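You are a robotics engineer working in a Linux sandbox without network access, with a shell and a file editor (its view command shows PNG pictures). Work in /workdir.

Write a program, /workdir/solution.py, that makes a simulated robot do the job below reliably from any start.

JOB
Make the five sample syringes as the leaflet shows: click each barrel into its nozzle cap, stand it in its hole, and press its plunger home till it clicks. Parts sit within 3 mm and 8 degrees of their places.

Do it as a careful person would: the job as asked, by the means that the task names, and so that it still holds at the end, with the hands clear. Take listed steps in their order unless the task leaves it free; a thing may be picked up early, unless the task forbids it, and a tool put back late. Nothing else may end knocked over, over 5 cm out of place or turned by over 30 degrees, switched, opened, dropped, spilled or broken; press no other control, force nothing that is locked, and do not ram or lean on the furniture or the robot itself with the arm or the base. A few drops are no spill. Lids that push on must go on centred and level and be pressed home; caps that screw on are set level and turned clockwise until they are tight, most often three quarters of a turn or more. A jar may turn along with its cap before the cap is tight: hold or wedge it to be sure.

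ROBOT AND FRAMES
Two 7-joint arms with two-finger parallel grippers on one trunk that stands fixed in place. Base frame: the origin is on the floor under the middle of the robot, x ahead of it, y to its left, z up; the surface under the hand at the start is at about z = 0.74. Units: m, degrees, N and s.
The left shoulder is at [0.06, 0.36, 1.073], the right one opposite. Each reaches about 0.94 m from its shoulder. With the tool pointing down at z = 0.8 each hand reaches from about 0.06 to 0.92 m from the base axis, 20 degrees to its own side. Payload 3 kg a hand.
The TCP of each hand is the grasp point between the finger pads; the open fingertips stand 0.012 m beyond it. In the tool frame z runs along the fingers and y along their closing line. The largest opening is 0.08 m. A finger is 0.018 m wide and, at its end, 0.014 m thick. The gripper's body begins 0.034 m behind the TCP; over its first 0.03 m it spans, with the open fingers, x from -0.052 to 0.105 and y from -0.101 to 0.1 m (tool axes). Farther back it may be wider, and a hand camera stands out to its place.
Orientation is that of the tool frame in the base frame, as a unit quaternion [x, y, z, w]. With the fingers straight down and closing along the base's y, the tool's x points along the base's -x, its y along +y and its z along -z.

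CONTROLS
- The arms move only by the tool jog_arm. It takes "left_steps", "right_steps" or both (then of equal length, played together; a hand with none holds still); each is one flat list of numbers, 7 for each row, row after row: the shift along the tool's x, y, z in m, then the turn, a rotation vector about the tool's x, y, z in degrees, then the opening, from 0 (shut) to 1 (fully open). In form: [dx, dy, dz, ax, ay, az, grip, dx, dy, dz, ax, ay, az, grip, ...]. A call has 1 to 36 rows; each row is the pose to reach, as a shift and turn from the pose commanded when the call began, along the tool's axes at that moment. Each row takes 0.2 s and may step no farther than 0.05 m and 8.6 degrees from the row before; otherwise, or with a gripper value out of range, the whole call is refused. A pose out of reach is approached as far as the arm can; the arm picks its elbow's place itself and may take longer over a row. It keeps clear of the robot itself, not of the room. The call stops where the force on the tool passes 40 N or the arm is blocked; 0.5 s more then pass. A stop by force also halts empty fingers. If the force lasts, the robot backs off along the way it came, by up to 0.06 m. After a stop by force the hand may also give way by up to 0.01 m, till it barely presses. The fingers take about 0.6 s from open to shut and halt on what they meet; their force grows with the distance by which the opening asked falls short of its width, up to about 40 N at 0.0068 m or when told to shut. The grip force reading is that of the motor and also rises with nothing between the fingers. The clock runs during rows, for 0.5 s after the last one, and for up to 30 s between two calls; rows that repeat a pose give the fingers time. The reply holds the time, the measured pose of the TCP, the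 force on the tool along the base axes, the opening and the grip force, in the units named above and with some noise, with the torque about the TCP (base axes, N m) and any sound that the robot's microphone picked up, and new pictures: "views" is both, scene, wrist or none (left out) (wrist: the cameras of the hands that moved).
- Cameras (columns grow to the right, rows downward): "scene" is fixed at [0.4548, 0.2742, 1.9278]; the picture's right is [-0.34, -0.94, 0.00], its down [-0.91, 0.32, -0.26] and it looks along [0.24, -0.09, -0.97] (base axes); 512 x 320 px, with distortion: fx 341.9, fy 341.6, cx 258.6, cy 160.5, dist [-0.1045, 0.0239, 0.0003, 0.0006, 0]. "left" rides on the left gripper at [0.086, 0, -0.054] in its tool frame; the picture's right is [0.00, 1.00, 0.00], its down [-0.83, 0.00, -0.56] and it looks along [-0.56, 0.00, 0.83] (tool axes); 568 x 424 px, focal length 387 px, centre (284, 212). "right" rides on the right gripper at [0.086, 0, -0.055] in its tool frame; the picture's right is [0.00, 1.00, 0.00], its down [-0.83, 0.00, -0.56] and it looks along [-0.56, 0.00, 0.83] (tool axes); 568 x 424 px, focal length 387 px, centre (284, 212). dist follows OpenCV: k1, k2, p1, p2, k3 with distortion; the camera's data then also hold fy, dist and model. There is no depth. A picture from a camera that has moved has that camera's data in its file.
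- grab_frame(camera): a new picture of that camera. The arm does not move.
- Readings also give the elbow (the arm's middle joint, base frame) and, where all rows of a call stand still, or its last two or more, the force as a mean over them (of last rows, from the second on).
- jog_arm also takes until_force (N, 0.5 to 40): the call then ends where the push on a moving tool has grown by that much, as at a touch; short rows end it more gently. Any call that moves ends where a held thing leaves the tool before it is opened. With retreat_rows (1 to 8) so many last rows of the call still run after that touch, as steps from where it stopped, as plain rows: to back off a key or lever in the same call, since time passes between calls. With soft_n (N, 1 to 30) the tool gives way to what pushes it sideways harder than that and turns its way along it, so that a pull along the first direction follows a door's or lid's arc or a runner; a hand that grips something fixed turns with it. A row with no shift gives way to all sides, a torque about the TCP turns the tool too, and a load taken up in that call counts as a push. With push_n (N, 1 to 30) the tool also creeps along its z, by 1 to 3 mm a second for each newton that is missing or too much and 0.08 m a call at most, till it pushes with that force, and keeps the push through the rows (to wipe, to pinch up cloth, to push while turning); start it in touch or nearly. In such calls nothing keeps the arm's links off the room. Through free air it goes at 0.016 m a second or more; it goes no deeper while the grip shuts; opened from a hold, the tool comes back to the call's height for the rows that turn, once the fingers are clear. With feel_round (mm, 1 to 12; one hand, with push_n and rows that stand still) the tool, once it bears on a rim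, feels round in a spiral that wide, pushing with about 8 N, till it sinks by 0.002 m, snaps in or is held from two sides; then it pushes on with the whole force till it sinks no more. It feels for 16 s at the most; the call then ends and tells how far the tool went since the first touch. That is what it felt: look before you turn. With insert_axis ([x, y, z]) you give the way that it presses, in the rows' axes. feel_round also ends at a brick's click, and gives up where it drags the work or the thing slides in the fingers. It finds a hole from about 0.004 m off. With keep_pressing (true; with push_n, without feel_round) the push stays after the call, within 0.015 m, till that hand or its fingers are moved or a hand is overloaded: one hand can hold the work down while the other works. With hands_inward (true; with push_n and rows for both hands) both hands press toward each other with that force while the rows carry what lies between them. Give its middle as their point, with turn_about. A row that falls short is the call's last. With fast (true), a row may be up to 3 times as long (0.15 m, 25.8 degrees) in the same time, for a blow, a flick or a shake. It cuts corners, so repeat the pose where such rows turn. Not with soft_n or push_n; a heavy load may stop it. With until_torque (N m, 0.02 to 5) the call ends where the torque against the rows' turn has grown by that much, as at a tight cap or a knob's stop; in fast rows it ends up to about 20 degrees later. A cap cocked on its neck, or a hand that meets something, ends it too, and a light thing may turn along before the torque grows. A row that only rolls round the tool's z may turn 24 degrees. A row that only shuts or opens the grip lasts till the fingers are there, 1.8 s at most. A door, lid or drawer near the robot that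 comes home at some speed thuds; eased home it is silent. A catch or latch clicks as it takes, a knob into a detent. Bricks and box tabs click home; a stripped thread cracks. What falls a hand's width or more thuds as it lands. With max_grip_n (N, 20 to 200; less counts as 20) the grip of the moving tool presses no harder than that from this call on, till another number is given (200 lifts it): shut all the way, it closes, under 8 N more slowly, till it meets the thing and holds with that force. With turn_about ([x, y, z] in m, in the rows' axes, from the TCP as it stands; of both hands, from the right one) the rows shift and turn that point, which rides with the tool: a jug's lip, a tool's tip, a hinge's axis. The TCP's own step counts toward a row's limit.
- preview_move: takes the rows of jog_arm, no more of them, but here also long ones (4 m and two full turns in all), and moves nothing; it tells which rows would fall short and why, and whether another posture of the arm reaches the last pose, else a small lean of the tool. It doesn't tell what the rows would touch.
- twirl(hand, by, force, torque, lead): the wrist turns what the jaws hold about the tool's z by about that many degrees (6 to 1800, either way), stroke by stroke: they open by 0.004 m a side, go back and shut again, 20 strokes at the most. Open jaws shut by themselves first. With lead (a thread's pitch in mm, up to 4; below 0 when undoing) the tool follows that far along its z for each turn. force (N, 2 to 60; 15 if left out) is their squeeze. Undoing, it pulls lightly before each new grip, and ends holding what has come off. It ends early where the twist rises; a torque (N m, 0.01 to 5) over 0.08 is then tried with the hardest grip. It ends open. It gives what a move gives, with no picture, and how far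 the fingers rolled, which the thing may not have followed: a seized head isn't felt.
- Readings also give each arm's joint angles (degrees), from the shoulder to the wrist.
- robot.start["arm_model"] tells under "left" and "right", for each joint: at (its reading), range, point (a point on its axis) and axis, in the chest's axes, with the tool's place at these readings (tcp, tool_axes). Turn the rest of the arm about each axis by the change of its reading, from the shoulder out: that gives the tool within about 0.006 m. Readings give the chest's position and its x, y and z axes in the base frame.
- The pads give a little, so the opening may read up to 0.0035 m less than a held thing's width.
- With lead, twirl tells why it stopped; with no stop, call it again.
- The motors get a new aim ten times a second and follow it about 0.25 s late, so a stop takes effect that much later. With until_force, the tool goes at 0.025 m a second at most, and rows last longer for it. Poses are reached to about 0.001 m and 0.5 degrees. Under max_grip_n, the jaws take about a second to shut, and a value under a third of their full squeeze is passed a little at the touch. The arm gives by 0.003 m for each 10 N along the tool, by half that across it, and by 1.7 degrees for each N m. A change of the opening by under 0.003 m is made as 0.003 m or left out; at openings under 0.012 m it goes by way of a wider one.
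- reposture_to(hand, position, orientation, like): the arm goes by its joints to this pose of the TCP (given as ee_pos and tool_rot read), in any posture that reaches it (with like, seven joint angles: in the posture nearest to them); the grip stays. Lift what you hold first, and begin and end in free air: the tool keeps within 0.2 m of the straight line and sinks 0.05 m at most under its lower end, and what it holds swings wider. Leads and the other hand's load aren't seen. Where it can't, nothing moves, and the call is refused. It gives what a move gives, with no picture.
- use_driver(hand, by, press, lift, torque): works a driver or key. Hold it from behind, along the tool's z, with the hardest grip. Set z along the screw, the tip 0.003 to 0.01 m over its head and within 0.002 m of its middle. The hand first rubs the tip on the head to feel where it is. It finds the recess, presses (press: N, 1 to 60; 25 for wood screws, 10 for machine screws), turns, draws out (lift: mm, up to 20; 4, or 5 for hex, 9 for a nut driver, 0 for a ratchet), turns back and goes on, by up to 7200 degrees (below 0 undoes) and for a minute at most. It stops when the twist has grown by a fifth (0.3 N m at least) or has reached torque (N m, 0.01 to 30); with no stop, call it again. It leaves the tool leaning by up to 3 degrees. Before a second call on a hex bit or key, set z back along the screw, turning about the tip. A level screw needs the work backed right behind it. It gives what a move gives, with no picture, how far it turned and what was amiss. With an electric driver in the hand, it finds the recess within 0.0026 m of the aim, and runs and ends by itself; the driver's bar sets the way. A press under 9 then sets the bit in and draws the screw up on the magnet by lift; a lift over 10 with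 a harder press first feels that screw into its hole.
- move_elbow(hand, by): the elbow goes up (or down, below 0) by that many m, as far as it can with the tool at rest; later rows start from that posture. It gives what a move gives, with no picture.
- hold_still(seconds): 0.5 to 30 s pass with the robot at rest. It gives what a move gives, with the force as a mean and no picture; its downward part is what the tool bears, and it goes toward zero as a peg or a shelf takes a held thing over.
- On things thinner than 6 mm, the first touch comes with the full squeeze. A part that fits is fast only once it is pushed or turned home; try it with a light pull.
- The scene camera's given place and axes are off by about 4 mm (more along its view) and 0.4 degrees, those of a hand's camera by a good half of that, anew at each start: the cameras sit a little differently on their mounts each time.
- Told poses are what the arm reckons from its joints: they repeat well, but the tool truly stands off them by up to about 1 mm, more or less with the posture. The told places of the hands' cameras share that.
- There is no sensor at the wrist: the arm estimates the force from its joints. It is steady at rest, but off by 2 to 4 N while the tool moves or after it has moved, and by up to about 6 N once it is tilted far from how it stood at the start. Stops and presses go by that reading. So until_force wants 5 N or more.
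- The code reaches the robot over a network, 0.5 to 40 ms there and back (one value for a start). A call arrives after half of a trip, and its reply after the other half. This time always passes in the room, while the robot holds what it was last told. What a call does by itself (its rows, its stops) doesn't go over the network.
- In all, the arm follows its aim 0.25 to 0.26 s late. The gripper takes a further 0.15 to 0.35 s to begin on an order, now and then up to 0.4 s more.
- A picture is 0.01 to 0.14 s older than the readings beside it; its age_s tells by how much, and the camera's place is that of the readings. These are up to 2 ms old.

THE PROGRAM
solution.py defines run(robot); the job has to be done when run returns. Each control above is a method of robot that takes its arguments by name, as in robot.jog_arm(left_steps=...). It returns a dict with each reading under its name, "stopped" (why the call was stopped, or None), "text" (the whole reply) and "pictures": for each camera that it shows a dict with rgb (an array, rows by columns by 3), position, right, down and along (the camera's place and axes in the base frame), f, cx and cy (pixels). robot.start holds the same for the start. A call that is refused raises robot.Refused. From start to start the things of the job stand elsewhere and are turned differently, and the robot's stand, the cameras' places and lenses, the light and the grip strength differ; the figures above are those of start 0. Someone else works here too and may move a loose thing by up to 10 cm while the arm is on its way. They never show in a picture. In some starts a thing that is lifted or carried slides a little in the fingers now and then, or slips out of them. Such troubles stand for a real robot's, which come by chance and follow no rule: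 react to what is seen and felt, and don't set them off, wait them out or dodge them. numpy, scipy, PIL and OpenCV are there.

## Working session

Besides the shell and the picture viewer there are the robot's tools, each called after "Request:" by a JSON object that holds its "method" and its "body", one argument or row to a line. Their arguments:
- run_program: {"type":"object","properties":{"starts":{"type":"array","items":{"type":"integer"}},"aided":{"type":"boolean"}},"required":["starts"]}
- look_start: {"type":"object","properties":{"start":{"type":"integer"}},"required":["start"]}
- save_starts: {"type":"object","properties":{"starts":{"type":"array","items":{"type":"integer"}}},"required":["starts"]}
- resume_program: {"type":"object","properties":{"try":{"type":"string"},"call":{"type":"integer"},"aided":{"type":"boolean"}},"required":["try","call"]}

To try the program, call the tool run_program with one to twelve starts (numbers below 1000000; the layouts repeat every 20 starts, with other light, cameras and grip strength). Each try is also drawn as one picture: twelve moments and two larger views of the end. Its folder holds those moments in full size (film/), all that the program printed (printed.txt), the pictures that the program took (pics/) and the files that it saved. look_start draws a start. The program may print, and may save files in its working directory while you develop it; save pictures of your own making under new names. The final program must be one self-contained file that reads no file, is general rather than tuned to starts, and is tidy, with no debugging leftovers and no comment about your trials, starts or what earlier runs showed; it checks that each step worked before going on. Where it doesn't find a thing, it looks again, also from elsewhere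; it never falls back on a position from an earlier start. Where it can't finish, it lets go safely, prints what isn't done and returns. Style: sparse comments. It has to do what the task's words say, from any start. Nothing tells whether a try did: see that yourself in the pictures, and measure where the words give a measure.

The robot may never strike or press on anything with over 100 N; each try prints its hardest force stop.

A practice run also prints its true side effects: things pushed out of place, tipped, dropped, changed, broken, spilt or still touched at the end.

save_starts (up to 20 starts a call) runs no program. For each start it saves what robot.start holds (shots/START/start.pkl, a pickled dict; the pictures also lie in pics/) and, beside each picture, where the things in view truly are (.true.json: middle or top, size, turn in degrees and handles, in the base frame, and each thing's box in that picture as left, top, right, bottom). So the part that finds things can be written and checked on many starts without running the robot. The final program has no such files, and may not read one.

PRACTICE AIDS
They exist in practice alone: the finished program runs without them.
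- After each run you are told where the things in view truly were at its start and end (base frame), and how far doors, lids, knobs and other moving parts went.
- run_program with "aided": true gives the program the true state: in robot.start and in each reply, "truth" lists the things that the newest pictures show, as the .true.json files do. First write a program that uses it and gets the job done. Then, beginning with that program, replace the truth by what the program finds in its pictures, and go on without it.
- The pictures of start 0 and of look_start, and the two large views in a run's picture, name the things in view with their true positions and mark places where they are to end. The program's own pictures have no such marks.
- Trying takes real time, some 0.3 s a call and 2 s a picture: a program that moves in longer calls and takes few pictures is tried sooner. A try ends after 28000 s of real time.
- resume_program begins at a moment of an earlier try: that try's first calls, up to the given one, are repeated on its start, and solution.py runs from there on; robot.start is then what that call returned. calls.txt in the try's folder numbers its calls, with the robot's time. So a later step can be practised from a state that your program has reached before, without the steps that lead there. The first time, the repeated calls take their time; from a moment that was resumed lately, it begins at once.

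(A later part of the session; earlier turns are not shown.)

View /workdir/view/a.png

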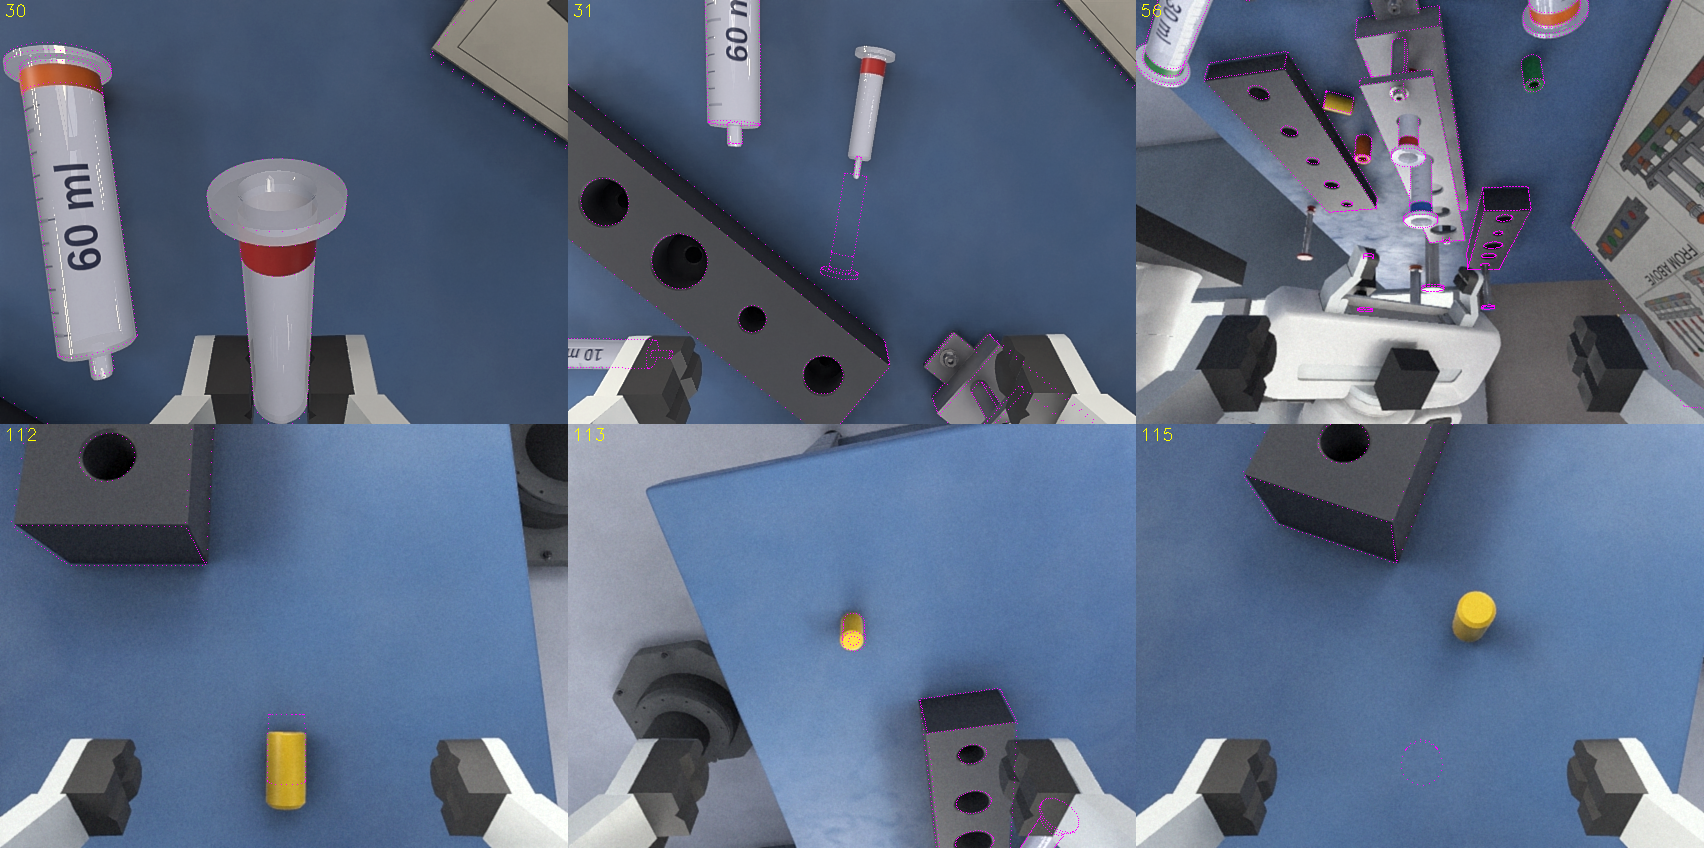

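```bash
cd /workdir && sed -n '/^STEP 14 /,/^STEP 15 /p' runs/015_start3/log.txt | cut -c1-190; sed -n '/^STEP 30 /,/^STEP 33 /p' runs/015_start11/log.txt | cut -c1-190;  sed -n '/^STEP 1 /,/^STEP 2 /p' runs/015_start19/log.txt | cut -c1-190; sed -n '/^STEP 2 /,/^STEP 3 /p' runs/015_start5/log.txt | cut -c1-130| tail -12; sed -n '/^STEP 53 /,/^STEP 56 /p' runs/015_start11/log.txt | cut -c1-160
```

```text
STEP 14 call 239 clock 362.7 cpu 78 held None
  plan 0.5 5 ml barrel left 45 [0.6  0.54 0.75] 
      c240 rep l [502.7 284.4 909.2] F [0.3, 0.2, -0.4] w 0.08   
      pic 57 left
      c243 rep l [586.5 559.1 909.5] F [-0.1, -0.6, -0.1] w 0.08   
      pic 58 left
  SETBACK the left arm has no clear way
STEP 15 call 245 clock 370.4 cpu 80 held None
STEP 30 call 588 clock 938.9 cpu 162 held None
  plan 1.0 30 ml barrel left 45 [0.58 0.56 0.76] 
      c589 rep l [582.1 724.1 909.6] F [0.3, -2.4, -0.1] w 0.0797   
      pic 109 left
      c592 rep l [597.4 537.5 914. ] F [1.7, -1.2, -0.2] w 0.0797   
      pic 110 left
  SETBACK the left arm has no clear way
STEP 31 call 594 clock 945.5 cpu 164 held None
  plan 3.5 30 ml barrel left 45 [0.58 0.56 0.76] 
      c595 rep l [573.6 711.1 909.6] F [1.8, -2.2, 0.3] w 0.0797   
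      pic 111 left
      c598 rep l [604.7 543.2 914.5] F [1.3, -2.2, -0.5] w 0.0797   
      pic 112 left
  SETBACK the left arm has no clear way
STEP 32 call 600 clock 952.1 cpu 166 held None
  plan 0.2 30 ml barrel left -90 [0.58 0.56 0.76] [0.66 0.29]
      pic 113 left
  SETBACK the left arm has no clear way
STEP 33 call 602 clock 955.9 cpu 168 held None
STEP 1 call 132 clock 214.1 cpu 51 held 20 ml barrel
   REFUSED reposture_to it found no way there; nothing moved
   REFUSED reposture_to it found no way there; nothing moved
      c133 rep l [656.1 300.  860.9] F [-0.6, 0.0, -0.3] w 0.0212   
   REFUSED reposture_to it found no way there; nothing moved
   REFUSED reposture_to it found no way there; nothing moved
   REFUSED reposture_to it found no way there; nothing moved
      c134 rep l [679.2 248.  923.5] F [-1.0, 0.0, 0.0] w 0.0212   
   REFUSED reposture_to it found no way there; nothing moved
  SETBACK the left arm has no clear way
STEP 2 call 134 clock 221.0 cpu 56 held 20 ml barrel
      c96 jog l [840.7 162.1 884.9] F [-0.5, -0.1, 0.6] w 0.0296   
      c97 jog l [841.  162.1 845. ] F [0.1, 0.2, 2.4] w 0.0296 5  
      c98 jog l [840.8 161.3 804.6] F [0.5, -0.9, 1.3] w 0.0296 5  
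      c99 jog l [841.2 161.3 786.3] F [0.8, -0.5, 0.8] w 0.0296 5  
      c100 jog l [841.5 161.7 783.3] F [0.3, -1.1, 2.2] w 0.0296 5  stopped in row 5 (left hand): the force on the tool changed by
      c102 jog l [841.4 161.6 783.2] F [0.0, 0.2, 0.5] w 0.0296 5  stopped in row 3 (left hand): the force on the tool changed by 
      c104 jog l [841.4 161.6 783.2] F [0.2, 0.4, -0.2] w 0.0177   
      c105 jog l [841.4 161.3 798.5] F [1.7, 0.4, -0.7] w 0.0177   
      c106 jog l [840.8 161.9 857.7] F [1.4, -0.8, -0.4] w 0.0177   
      c107 jog l [840.8 161.9 857.6] F [1.3, -0.6, -0.3] w 0.0797   
  SETBACK the fingers did not close on the 30 ml barrel
STEP 3 call 107 clock 183.8 cpu 51 held None
STEP 53 call 920 clock 1426.7 cpu 201 held 5 ml plunger
      c921 rep r [ 639.2 -415.3  867.3] F [0.3, -2.0, -1.3] w 0.0092   
      c922 rep r [ 728.   255.5 1015.2] F [-0.9, -3.0, -1.5] w 0.0092   
      c923 rep r [727.7 255.8 925.7] F [0.0, -2.2, -1.8] w 0.0092   
      pic 155 right
  hold 5 ml plunger q 0.60 foot [-0.49  0.37  1.51] ang -1.9 y -0.1
      c926 jog r [727.9 256.8 914.6] F [-0.8, -1.7, -1.7] w 0.0092 8  
      c927 jog r [728.6 256.5 906.9] F [-1.6, -2.2, -2.7] w 0.0092 8  
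      pic 156 right
      c930 rep l [692.2 397.9 916.6] F [0.0, -1.4, -1.3] w 0.0794   
      pic 157 left
  hold 5 ml plunger q 0.57 foot [-0.28  0.38  0.84] ang -2.5 y -0.2
  line 5 ml plunger 5 ml barrel [156, 157] [28.14 56.  ] [128.8 150. ] corr [1.15 1.11 0.41] foot [-0.56  0.39  1.24] target [729.15 257.8  758.95] [-0.13 -0.21
      c933 jog r [729.  257.6 903.3] F [-1.2, 0.2, -1.5] w 0.0092   
      c934 jog r [729.4 257.4 899.3] F [0.5, 0.0, -1.9] w 0.0092   
  aligned [ 0.02 -0.1   1.75] [ 0.02 -0.12]
      c935 jog r [729.9 257.6 888.7] F [0.8, -0.9, 5.0] w 0.0092 11  
      c936 jog r [730.8 258.5 885.2] F [0.5, -0.2, 11.7] w 0.0092 11  
  inserted 5 ml plunger 0.0097 0.04
  SETBACK the 5 ml plunger did not go into the 5 ml barrel
STEP 54 call 936 clock 1447.5 cpu 202 held 5 ml plunger
      c937 rep l [ 419.   419.7 1099.9] F [0.1, -1.1, 0.4] w 0.0794   
      c938 jog r [728.9 257.5 888.5] F [-2.4, -0.2, -3.3] w 0.0092   
      c939 jog r [729.7 257.3 921.3] F [1.2, -1.9, -2.7] w 0.0092   
      c940 rep r [730.1 258.4 955.9] F [-0.6, -0.5, -0.3] w 0.0092   
      pic 158 right
  hold 5 ml plunger q 0.62 foot [-2.35  0.23  3.04] ang -6.2 y -0.1
      c943 jog r [729.6 257.5 915.3] F [0.8, -2.1, -0.8] w 0.0092 8  
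      c944 jog r [729.  257.8 907. ] F [1.1, -1.4, -1.0] w 0.0092 8  
      pic 159 right
      c947 rep l [656.5 382.9 917.2] F [-1.2, -0.6, -0.7] w 0.0794   
      pic 160 left
  hold 5 ml plunger q 0.61 foot [-2.27  0.25  2.72] ang -6.8 y -0.1
  line 5 ml plunger 5 ml barrel [159, 160] [35. 56.] [146.44 158.  ] corr [ 1.32  1.28 -0.52] foot [-2.01  0.25  1.98] target [729.39 256.99 758.98] [-0.09  0.0
      c950 jog r [730.  258.5 902.4] F [1.2, -1.0, 0.7] w 0.0092   
      c951 jog r [730.7 259.2 898.9] F [1.8, -2.5, -0.4] w 0.0092   
      c952 jog r [730.7 258.9 902.9] F [0.9, -4.0, -1.1] w 0.0092   
      c953 jog r [730.1 258.2 899.4] F [1.4, -2.9, -1.6] w 0.0092   
      c954 jog r [730.4 259.1 902.6] F [-0.3, -2.2, -2.7] w 0.0092   
      c955 jog r [730.6 258.8 898.9] F [0.2, -1.9, -1.6] w 0.0092   
  aligned [0.05 0.05 1.86] [ 0.02 -0.17]
      c956 jog r [731.4 259.6 888.3] F [-1.1, -0.4, 6.7] w 0.0092 11  
      c957 jog r [732.  259.9 885.3] F [-2.5, -0.9, 14.6] w 0.0092 11  
  inserted 5 ml plunger 0.0104 0.04
  SETBACK the 5 ml plunger did not go into the 5 ml barrel
STEP 55 call 957 clock 1474.1 cpu 203 held 5 ml plunger
      c958 rep l [ 419.5  419.8 1100. ] F [1.2, -0.7, -0.1] w 0.0794   
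      c959 jog r [730.8 258.8 887. ] F [2.4, 1.4, -0.6] w 0.0092   
      c960 jog r [730.9 259.4 946.5] F [-0.6, -0.2, -0.8] w 0.0092   
      c961 rep r [731.7 258.4 926.8] F [0.1, -0.7, -0.6] w 0.0092   
      pic 161 right
  hold 5 ml plunger q 0.64 foot [-3.06  0.29  3.47] ang -8.8 y -0.1
      c964 jog r [731.3 258.4 915.4] F [-1.3, -1.7, 0.2] w 0.0092 8  
      c965 jog r [731.1 258.4 907.1] F [0.0, -2.9, -1.4] w 0.0092 8  
      pic 162 right
      c968 rep l [729.6 401.9 957.5] F [0.8, -0.9, -2.4] w 0.0794   
      c969 rep l [729.7 402.2 917.6] F [0.6, -1.4, -1.0] w 0.0794   
      pic 163 left
  hold 5 ml plunger q 0.58 foot [-3.06  0.34  3.36] ang -9.1 y -0.1
  line 5 ml plunger 5 ml barrel [162, 163] [26.71 51.  ] [124.45 144.  ] corr [0.69 1.7  0.06] foot [-3.03  0.34  3.16] target [729.24 257.83 759.29] [-0.03  0.
      c972 jog r [731.5 259.5 903. ] F [0.7, -3.0, -1.3] w 0.0092   
      c973 jog r [731.8 260.  899.5] F [-1.2, -3.5, -1.8] w 0.0092   
      c974 jog r [731.5 260.1 902.6] F [-0.9, -2.3, -3.1] w 0.0092   
      c975 jog r [731.8 259.7 899. ] F [-1.0, -2.7, -1.2] w 0.0092   
      c976 jog r [732.  260.2 903.1] F [-0.4, -2.1, -2.7] w 0.0092   
      c977 jog r [732.1 260.  899. ] F [-0.2, -0.7, -2.5] w 0.0092   
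      c978 jog r [732.  260.4 902.7] F [-0.8, -1.1, -1.3] w 0.0092   
      c979 jog r [731.9 260.4 898.8] F [0.6, -0.5, -2.1] w 0.0092   
  aligned [-0.36  0.37  1.39] [0.4  0.08]
      c980 jog r [732.2 260.3 887. ] F [0.3, -1.0, 1.8] w 0.0092 11  
      c981 jog r [732.6 260.3 884.4] F [1.6, -1.2, -2.7] w 0.0092 11  stopped in row 5 (right hand): the force on the tool changed by as much as was asked; the 
      c983 jog r [730.6 258.9 874.8] F [0.5, -0.7, -2.2] w 0.0092 11  
  inserted 5 ml plunger -0.0002 0.04
      c984 jog r [730.7 258.8 875. ] F [0.3, -0.6, -2.5] w 0.0491   
      c985 jog r [730.6 259.6 889.7] F [0.9, -1.3, -0.6] w 0.0491   
      c986 jog r [731.7 258.8 934. ] F [-0.3, -2.3, -2.8] w 0.0491   
      c987 jog r [730.7 259.3 934. ] F [-0.5, -1.9, -2.2] w 0.0799   
STEP 56 call 987 clock 1511.9 cpu 205 held None
```

```bash
cd /workdir && ls && wc -l src/*.py
```

```text
base.py
dbg.py
dev.py
e.py
e1.py
e2.py
e3.py
e4.py
e5.py
ed.py
geo.py
lay.py
meas.py
mk.py
mont.py
mounts0.pkl
p1.txt
p2.txt
pics
runs
sb.sh
shots
solution.py
src
src_v1
start0
summ.py
sv.py
t1.py
t2.py
tfind.py
thold.py
tplan.py
tr.py
tshow.py
view
x1.py
xb.py
   237 src/a_model.py
   266 src/b_vision.py
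   232 src/b_wfind.py
   127 src/c_arm.py
   463 src/d_plan.py
   253 src/e_motion.py
   447 src/f_job.py
  2025 total
```

```bash
cd /workdir && cat src/f_job.py
```

```text
# A row of a sweep over the table: its x from the rack's, and the azimuth and elevation of its views.
OVERHEAD = ((-0.12, 0, 80), (0.06, 205, 88))
OBLIQUE = ((-0.07, 0, 52), (-0.04, 70, 60), (-0.04, -70, 60))
ALL_ROUND = range(0, 360, 20)
SLIDES = (0, 4, -4, 9, -9, 15, -15)
IN_HAND = np.array([3 * MM, 0.4 * MM, 3 * MM, 0.006, 0.06, 0.006])
MAX_STEPS = 160
MAX_SETBACKS = 12


def freedom(thing):
    """The spread of the shift and turn by which a resting thing's pose may be off."""
    if thing.boxes:
        return [2 * MM, 2 * MM, 0, 0, 0, 0.005]
    if thing.T[2, 2] == 1:
        return [2 * MM, 2 * MM, 0, 0, 0, 0]
    if abs(thing.T[2, 2] - resting_rise(thing)) < 1e-3:
        return [2 * MM, 2 * MM, 0, 0, 0, 0.05]
    return [1 * MM] * 3 + [0.015] * 3


class Job(Arms):
    def __init__(self, robot):
        super().__init__(robot)
        self.grip = self.destination = self.current = self.attempt = None
        self.setbacks = np.zeros(5)
        self.fumbles = 0
        self.inserted = set()

    # Finding things

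    def sweep(self, rows, columns):
        rack = self.scene.rack.T
        middle = np.array([0.75, 0]) if rack is None else rack[:2, 3]
        views = []
        for hand in HANDS:
            own = [y for y in columns if (y > middle[1] / 2) == (hand == "left")]
            if own:
                self.park(other_hand(hand))
            for k, (ahead, azimuth, elevation) in enumerate(rows):
                for y in own[::-1] if k % 2 else own:
                    views += self.look(hand, self.viewpoints(hand, [[middle[0] + ahead, y, TABLE_Z]], (0.4, 0.45, 0.5),
                                                             azimuth + np.array([0, 20, -25, 45]), elevation + np.array([0, 12])))
        return views

    def survey(self):
        """Finds the rack, looks over the table around it and calibrates the cameras on what is fixed in shape."""
        scene, inner, views = self.scene, spaced(-0.24, 0.24, 0.17), []
        for rows in (OVERHEAD, OBLIQUE):
            if scene.rack.T is None:
                views += self.sweep(rows, inner)
                scene.rack.T = find_fixture(scene.rack, views, [])
        if scene.rack.T is None:
            raise Setback("the rack was not found")
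        right, left = scene.rack.T[1, 3] + TABLE_SPAN[:, 1] + [0.09, -0.09]
        views += self.sweep(OVERHEAD, [*spaced(right, inner[0], 0.17)[:-1], *spaced(inner[-1], left, 0.17)[1:]])
        self.locate([t for t in scene.missing if t.boxes], views)
        for _ in range(2):
            fit({t: [3 * MM, 3 * MM, 0, 0, 0, 0.02] for t in scene.known if t.holes}, views, scene.known, (6, 3, 2),
                mounts=[2 * MM] * 3 + [0.005] * 3, drift=0.3 * MM)
        self.locate(scene.missing, views)
        self.search([(OBLIQUE, spaced(right, left, 0.23))], views)

    def locate(self, things, views):
        scene = self.scene
        for thing in things:
            if thing.boxes:
                thing.T = find_fixture(thing, views, scene.others())
            else:
                seats = [shifted(scene.goal(thing)[0], rise * MM * UP) for rise in (0, 16)] if thing in self.inserted else []
                thing.T = find_part(thing, views, scene.others(), seats)

    def search(self, sweeps, views=()):
        """Sweeps till nothing is missing; gives up on what is still not found after the last sweep."""
        scene, views = self.scene, list(views)
        for rows, columns in sweeps:
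            if scene.missing:
                fresh = self.sweep(rows, columns)
                views += fresh
                self.drop_absent(fresh)
                self.locate(scene.missing, views)
        for thing in scene.missing:
            print(f"The {thing} was not found.")
            scene.things.remove(thing)
            if thing.rods:
                self.setbacks[thing.size] = MAX_SETBACKS
        scene.unexplored = []

    def find_missing(self):
        right, left = self.scene.rack.T[1, 3] + TABLE_SPAN[:, 1] + [0.09, -0.09]
        near = sorted({np.clip(0.08 * round(zone.place[1] / 0.08) + side, right, left) for zone in self.scene.unexplored for side in (-0.08, 0.08)})
        self.search([(OVERHEAD, near), (OBLIQUE, near), (OVERHEAD, spaced(right, left, 0.17)), (OBLIQUE, spaced(right, left, 0.23))])

    def drop_absent(self, views, also=()):
        """Forgets the poses of the movable things that the views do not show where they were; returns those things."""
        scene, gone = self.scene, []
        for thing in scene.others(scene.rack):
            if thing.rods and ((scene.fitted(thing) and thing not in also) or likeness(thing, views, scene.known) > 0.3):
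                continue
            trial, others = thing.at(thing.T), [t for t in scene.known if t is not thing]
            met = fit({trial: freedom(thing)}, views, others, (5, 2), drift=0.5 * MM)[trial]
            if share(*met, 4 if thing.rods else 15, 1) < (0.5 if thing.rods else 0.25):
                gone.append(thing)
        for thing in gone:
            scene.lose(thing)
        return gone

    def review(self, views, focus):
        """Corrects the poses of the things around a point, and makes sure that nothing in view has moved."""
        scene = self.scene
        near = [t for t in scene.others() if t.distance(focus) < 0.08 and t.kind != "leaflet"]
        fit({t: freedom(t) for t in near}, views, scene.known, (7, 4, 2))
        gone = self.drop_absent(views)
        if gone:
            raise Setback(f"the {gone[0]} is not where it was")

    def inspect(self, thing, hand):
        self.park(other_hand(hand))
        points = apply(thing.T, UP * np.linspace(thing.foot, thing.top, 7)[:, None])
        elevations = (60, 75, 45) if thing.T[2, 2] > 0.9 else (85, 72, 58)
        views = self.look(hand, self.viewpoints(hand, points, (0.25, 0.31, 0.38), ALL_ROUND, elevations, [thing]))
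        self.review(views, thing.place)
        if thing.kind == "cap":
            self.check_bore(thing, hand, views)
        return views

    def check_bore(self, cap, hand, views):
        """Makes sure which end of a cap is the open one."""
        if abs(cap.T[2, 2]) < 0.5:
            along = np.degrees(np.arctan2(cap.T[1, 2], cap.T[0, 2])) + np.array([0, 180, 20, 200, -20, 160, 35, -35])
            views = self.look(hand, self.viewpoints(hand, [cap.place], (0.22, 0.28, 0.35), along, (35, 45, 55), [cap]))
        if bore_votes(cap, views, self.scene.others(cap)) < -0.2:
            cap.T = settle(cap.at(cap.T @ END_FOR_END))
            raise Setback(f"the {cap} is the other way round")

    def fit_hold(self, part, views, tilts, slides):
        """Fits the held part's pose from several swings and slides in the fingers; tells if one of them matched."""
        others, results = self.scene.others(), []
        centred = pose(part.T[:3, 3] * [1, 0, 1] - 4 * MM * UP, frame(part.T[:3, 2] * [1, 0, 1]))
        for tilt, slide in itertools.product(tilts, slides):
            trial = part.at(pose(4 * MM * UP, about([0, 1, 0], tilt)) @ centred @ pose(slide * MM * UP))
            trial.hand = part.hand
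            if not results or likeness(trial, views, others, 400) > 0.25:
                met = fit({trial: IN_HAND}, views, others, (10, 5, 2), drift=[1 * MM * (v.hand != part.hand) for v in views])[trial]
                results.append((share(*met, 8) * (0.6 + 0.4 * likeness(trial, views, others, 400)) + 0.1 * (not results), trial.T))
        quality, T = max(results, key=lambda r: r[0])
        self.note('hold', part, T, quality)
        if quality > 0.33:
            part.T = T
        return quality > 0.33

    def check_hold(self, part):
        """Finds how the part sits in the fingers; tells if it has slid or swung there."""
        if self.grip.endwise or part.kind == "cap":
            return False
        hand, watcher, before = part.hand, other_hand(part.hand), part.T
        views = [self.picture(hand)]
        if not self.fit_hold(part, views, [0], [0]):
            grasp, side = self.tools[hand][:3, 3], self.tools[hand][:3, 1]
            options = self.viewpoints(watcher, grasp - UP * np.linspace(0.01, 0.06, 6)[:, None], (0.3, 0.38, 0.46, 0.55), ALL_ROUND, (25, 12, 40), [part])
            views += self.look(watcher, sorted(options, key=lambda o: o[0] - 4 * abs((o[1] @ CAMERA)[:3, 2] @ side)))
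            if not self.fit_hold(part, views, sorted(range(-112, 113, 7), key=abs), (0, -7, 7)):
                self.fumbles += 1
                if self.fumbles < 3:
                    raise Setback(f"the {part} is not seen in the fingers")
        return np.linalg.norm(part.T[:3, 3] - before[:3, 3]) > 0.012

    # Handling parts

    def take(self, part, pick):
        hand, grip, cap = pick.hand, pick.grip, self.scene.cap_for(part)
        if cap and self.destination is None:
            self.inspect(cap, hand)
        views = self.inspect(part, hand)
        for final in (False, True):
            pick = self.planner.stances(hand, part, [(part.T, grip)])[0]
            if not pick:
                raise Setback(f"there is no room to grip the {part}")
            self.attempt = pick.T
            self.hover(pick)
            if not final:
                self.review(views + [self.picture(hand)], part.place)
        self.open_to(hand, min(self.widest(pick.T, pick.opening, part, 3), pick.opening + 0.012))
        left = self.lower(hand, shifted(pick.T, -1.5 * MM * UP * grip.pinch), 5 if grip.pinch else 8, 3 * MM)
        if left < 3 * MM:
            self.open_to(hand, 0)
        if not max(grip.width - 5 * MM, 1 * MM) < self.widths[hand] < grip.width + 3 * MM:
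            self.release(part, pick, part.T)
            raise Setback(f"the fingers did not close on the {part}")
        part.T, part.hand, self.grip, self.fumbles = grip.T, hand, grip, 0
        self.rise(hand)

    def held_grip(self, part):
        return Grip(part.T, self.grip.width, rest=part.T @ np.linalg.inv(self.grip.T) @ self.grip.rest)

    def release(self, part, stance, T):
        """Opens as wide as there is room, so that no flange or disc stays hooked on a finger, and lifts the hand."""
        hand = stance.hand
        part.T, part.hand = T, None
        self.open_to(hand, min(self.widest(self.tools[hand], stance.opening, part), stance.opening + 0.016 * (not stance.grip.pinch)))
        self.rise(hand)
        self.open_to(hand, self.widest(self.tools[hand], self.openings[hand], None, 3))

    def put_down(self, part):
        """Sets the held part at its destination or, failing that, on any free spot."""
        hand, place = part.hand, self.destination
        self.check_hold(part)
        grip = self.held_grip(part)
        put = None if place is None else self.planner.stances(hand, part, [(place, grip.resting())])[0]
        for upright, tried in [(True, grip)] * (part.kind != "barrel") + [(False, g) for g in (grip, grip.tipping(48), grip.tipping(-68))]:
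            if not put:
                place = self.planner.relocation(part, [Stance(hand, tried, self.tools[hand], 0, 0, 0, False)], upright)[2]
                put = None if place is None else self.planner.stances(hand, part, [(place, tried.resting())])[0]
        if not put:
            raise Setback(f"there is no room to put the {part} down")
        self.attempt = put.T
        self.hover(put)
        if self.check_hold(part):
            raise Setback(f"the {part} has shifted in the fingers")
        if self.lower(hand, shifted(put.T, -0.5 * MM * UP), 6, 4 * MM) > 6 * MM:
            raise Setback(f"the {part} met something on its way down")
        self.release(part, put, place)
        self.inspect(part, hand)

    def watch(self, part, target, mouth, own):
        """Views by the free hand that, with the holding hand's own, show the part's foot over the mouth from two sides."""
        def side(eye):
            return unit(np.cross(UP, eye - mouth))[:2] / np.linalg.norm(eye - mouth)

        def blur(*eyes):
            sides = np.array([side(eye) for eye in eyes])
            return 4 / np.sqrt(np.linalg.eigvalsh(sides.T @ sides)[0] + 0.05)

        watcher = other_hand(part.hand)
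        points = mouth + UP * np.linspace(-0.02 * (target.kind != "rack") + 0.002, 0.035, 8)[:, None]
        options = self.viewpoints(watcher, points, (0.2, 0.25, 0.31, 0.38, 0.46), range(0, 360, 15), (22, 12, 34, 46), [part, target])[:150]
        eyes = [(T @ CAMERA)[:3, 3] for _, T, _ in options]
        choices = [(options[a][0] + options[b][0] + 1 + blur(eyes[a], eyes[b]), a, b) for a, b in itertools.combinations(range(len(options)), 2) if a < 25]
        if own.shows(own.project(mouth - 0.008 * UP), 10):
            choices += [(2 * options[a][0] + blur(eyes[a], own.eye), a) for a in range(len(options))]
        views = []
        for k in min(choices, default=[0])[1:]:
            views += self.look(watcher, sorted(options, key=lambda o: 0.02 * o[0] + np.linalg.norm(o[1] - options[k][1])))
        return views

    def upright(self, part, origin):
        """The tool pose nearest the present one that holds the part upright with its origin at that point."""
        R = swing(part.world(self.tools)[:3, 2], UP) @ self.tools[part.hand][:3, :3]
        return pose(origin - R @ part.T[:3, 3], R)

    def line_up(self, part, stance, target, mouth):
        """Brings the held part's foot upright just over the mouth, a point in the target's frame."""
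        def over(gap):
            return self.upright(part, apply(target.T, mouth) + (gap - part.foot) * UP)

        hand, scene = part.hand, self.scene
        self.attempt = stance.T
        self.hover(stance)
        if self.check_hold(part):
            raise Setback(f"the {part} has shifted in the fingers")
        loose = {"cap": [2 * MM, 2 * MM, 1 * MM, 0, 0, 0], "rack": [1 * MM] * 3 + [0, 0, 0.003], "barrel": [1 * MM] * 3 + [0.012, 0.012, 0]}
        for _ in range(3):
            if self.lower(hand, over(0.01)) > 4 * MM:
                raise Setback(f"the {part} met something above the {target}")
            own = self.picture(hand)
            views = [own] + self.watch(part, target, apply(target.T, mouth), own)
            before = over(0)
            if not self.fit_hold(part, views, [0], SLIDES):
                raise Setback(f"the {part} is not seen over the {target}")
            met = fit({part: IN_HAND, target: loose[target.kind]}, views, scene.known, (7, 4, 2, 2), drift=[1 * MM * (v.hand != hand) for v in views])
            self.note('line', part, target, met, views, before, over(0))
            if target in self.drop_absent(views, [target]):
                raise Setback(f"the {target} is not where it was")
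            if np.linalg.norm((over(0) - before)[:3, 3]) < 4 * MM:
                break
        for tolerance in (0.45, 0.5, 0.6, 0.7, 0.8):
            self.jog(hand, over(5.5 * MM), step=0.004)
            self.jog(hand, over(1.8 * MM), step=0.002, hold=1)
            if np.linalg.norm(part.world(self.tools)[:2, 3] - apply(target.T, mouth)[:2]) < tolerance * MM:
                break
        self.note('aligned', part, target, mouth)

    def push(self, hand, depth, force):
        """Pushes straight down till that force is met, by about `depth` at most; tells if something clicked."""
        reply = self.nudge(hand, -(depth + force * 0.9 * MM) * UP, step=0.0015, until_force=force)
        heard = [reply.get("heard"), self.wait().get("heard")]
        self.note('push', reply, 0, force)
        clicked = any(word in str(sound) for sound in heard for word in ("snap", "click"))
        if not (clicked or reply["stopped"]):
            raise Setback("the push met no resistance")
        return clicked

    def click(self, barrel, cap):
        hand, scene = barrel.hand, self.scene
        stance = None if cap.T is None else self.planner.click_stances(hand, barrel, cap, [(cap.T, self.held_grip(barrel))])[0]
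        if not stance:
            return self.put_down(barrel)
        self.line_up(barrel, stance, cap, CAP_L * UP)
        if self.lower(hand, self.level(hand, cap.T[2, 3] + CAP_L - 3.5 * MM - barrel.world(self.tools)[2, 3]), 6) > 2.2 * MM:
            raise Setback(f"the nozzle of the {barrel} met the rim of its cap")
        clicked = self.push(hand, 0.01, 22) or self.push(hand, 0.005, 32)
        self.rise(hand)
        capped = barrel.at(barrel.world(self.tools))
        capped.rods = [(z0 - CAPPED, z1 - CAPPED, r, s) for z0, z1, r, s in cap.rods]
        watcher = other_hand(hand)
        views = self.look(watcher, self.viewpoints(watcher, [capped.place], (0.25, 0.32, 0.4, 0.5), ALL_ROUND, (25, 40), [barrel]))
        if share(*presence(capped, views, scene.others(cap))[:, 0], 20, clicked) < 0.45:
            raise Setback(f"the {cap} did not stay on the nozzle")
        barrel.rods = capped.rods + barrel.rods
        scene.things.remove(cap)
        self.fumbles = 0

    def insert(self, part):
        """Stands a capped barrel in the rack, or slides a plunger into its barrel."""
        hand, scene = part.hand, self.scene
        goal, slack = scene.goal(part)
        stance = self.planner.stances(hand, part, [(goal, self.held_grip(part))], slack)[0]
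        target = scene.rack if part.kind == "barrel" else scene.barrels[part.size]
        if not stance or (part.kind == "plunger" and not scene.fitted(target)):
            return self.put_down(part)
        early = (stance.T @ part.T)[2, 3] - goal[2, 3]
        self.line_up(part, stance, target, [0, (2 - part.size) * PITCH, RACK_H] if part.kind == "barrel" else BARREL_L[part.size] * UP)
        goal = scene.goal(part)[0]
        left = self.lower(hand, self.level(hand, goal[2, 3] + early - part.world(self.tools)[2, 3]), 11, 3 * MM)
        self.note('inserted', part, left, early)
        if left > 3 * MM and left + early > scene.leeway(part):
            raise Setback(f"the {part} did not go into the {target}")
        self.inserted.add(part)
        self.release(part, stance, goal if part.kind == "barrel" else shifted(goal, max(left + early, 0) * UP))
        if part.kind == "barrel":
            self.check_standing([part], other_hand(hand))

    def press(self, plunger):
        stances = self.planner.press_stances(plunger)
        if not stances:
            raise Setback(f"there is no room to press the {plunger}")
        stance = min(stances, key=lambda s: s.cost + np.linalg.norm(self.tools[s.hand][:3, 3] - s.T[:3, 3]) * 3)
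        hand, self.attempt = stance.hand, stance.T
        self.hover(stance)
        self.open_to(hand, 0)
        if self.widths[hand] > 2 * MM:
            self.open_to(hand, WIDE)
            raise Setback("the fingers are not empty")
        if self.lower(hand, shifted(stance.T, 3 * MM * UP), 11) > 3 * MM:
            raise Setback(f"the {plunger} does not slide down")
        clicked = self.push(hand, 0.004, 22) or self.push(hand, 0.002, 32)
        home = abs(self.tools[hand][2, 3] - stance.T[2, 3]) < 2.5 * MM
        self.note('pressed', plunger, clicked, self.tools[hand][2, 3] - stance.T[2, 3])
        plunger.T = self.scene.goal(plunger)[0]
        self.rise(hand)
        if not (clicked or home):
            self.scene.lose(plunger)
            raise Setback(f"the {plunger} did not click home")
        self.scene.pressed.add(plunger)

    def check_standing(self, parts, hand):
        """Makes sure by sight that the parts stand in the rack at their right heights."""
        scene = self.scene
        points = [apply(p.T, (p.top - drop) * UP) for p in parts for drop in (0, 0.01, 0.02)]
        distances, azimuths = 0.2 + 0.015 * len(parts) + np.array([0.03, 0.1, 0.18]), (0, -20, 20, -40, 40) if len(parts) > 1 else ALL_ROUND
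        views = self.look(hand, self.viewpoints(hand, points, distances, azimuths, (25, 38, 50), parts))
        met = fit({p: [1 * MM, 1 * MM, 2 * MM, 0, 0, 0] for p in parts}, views, scene.known, (6, 3, 2), drift=0.5 * MM)
        self.note('standing', parts, met)
        if self.drop_absent(views, parts) or not all(scene.fitted(p) for p in parts):
            raise Setback("something is not where it should be")

    # The order of the work

    def start_on(self, parts):
        """Takes up one of the parts, or something that has to be moved for it."""
        choice = self.planner.choose(parts, self.current)
        if not choice:
            self.current = parts[0]
            self.inspect(parts[0], "left" if parts[0].place[1] > 0 else "right")
            self.setbacks[parts[0].size] += 4
            raise Setback(f"there is no way to take the {parts[0]}")
        self.current, thing, pick, self.destination = choice
        self.setbacks[self.current.size] += 0.5 * (self.destination is not None)
        self.note('plan', (pick.cost, *choice[1:]))
        self.take(thing, pick)

    def step(self):
        """Does the next thing that is due; returns True when there is none."""
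        scene, held = self.scene, self.scene.held
        barrels, plungers = ([p for p in parts if self.setbacks[p.size] < MAX_SETBACKS] for parts in (scene.barrels, scene.plungers))
        if held and (self.destination is not None or self.fumbles >= 3):
            self.put_down(held)
        elif held:
            self.click(held, scene.cap_for(held)) if scene.cap_for(held) else self.insert(held)
        elif scene.missing:
            self.find_missing()
        elif not all(map(scene.fitted, barrels)):
            self.start_on([b for b in barrels if not scene.fitted(b)])
        elif any(scene.fitted(p) and p not in scene.pressed for p in plungers):
            self.current = next(p for p in plungers if scene.fitted(p) and p not in scene.pressed)
            self.press(self.current)
        elif not all(map(scene.fitted, plungers)):
            self.start_on([p for p in plungers if not scene.fitted(p)])
        else:
            if barrels:
                self.park("right")
                self.check_standing(barrels + plungers, "left")
            return True
        return False

    def work(self):
        self.survey()
        for _ in range(MAX_STEPS):
            self.attempt = None
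            try:
                if self.step():
                    return
            except (Setback, self.robot.Refused) as setback:
                print(f"Trying again: {setback}.")
                self.fumbles += 1
                if self.current:
                    self.setbacks[self.current.size] += 1
                if self.attempt is not None:
                    self.planner.failures.append(self.attempt)

    def finish(self):
        scene = self.scene
        for hand in HANDS:
            try:
                if scene.held and scene.held.hand == hand:
                    self.lower(hand, shifted(self.tools[hand], (TABLE_Z - self.tools[hand][2, 3]) * UP), 6)
                    scene.held.T, scene.held.hand = scene.held.world(self.tools), None
                    self.open_to(hand, self.widths[hand] + 0.02)
                self.park(hand)
            except (Setback, self.robot.Refused) as setback:
                print(f"The {hand} arm stays where it is: {setback}.")
        unfinished = [SIZES[b.size] for b, p in zip(scene.barrels, scene.plungers) if not (scene.fitted(b) and scene.fitted(p) and p in scene.pressed)]
        print(f"Not done: the {', '.join(unfinished)} syringe." if unfinished else "All five syringes are made.")

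    def note(self, *args):
        pass


def run(robot):
    job = Job(robot)
    try:
        job.work()
    except (Setback, robot.Refused) as setback:
        print(f"Giving up: {setback}.")
    job.finish()
```

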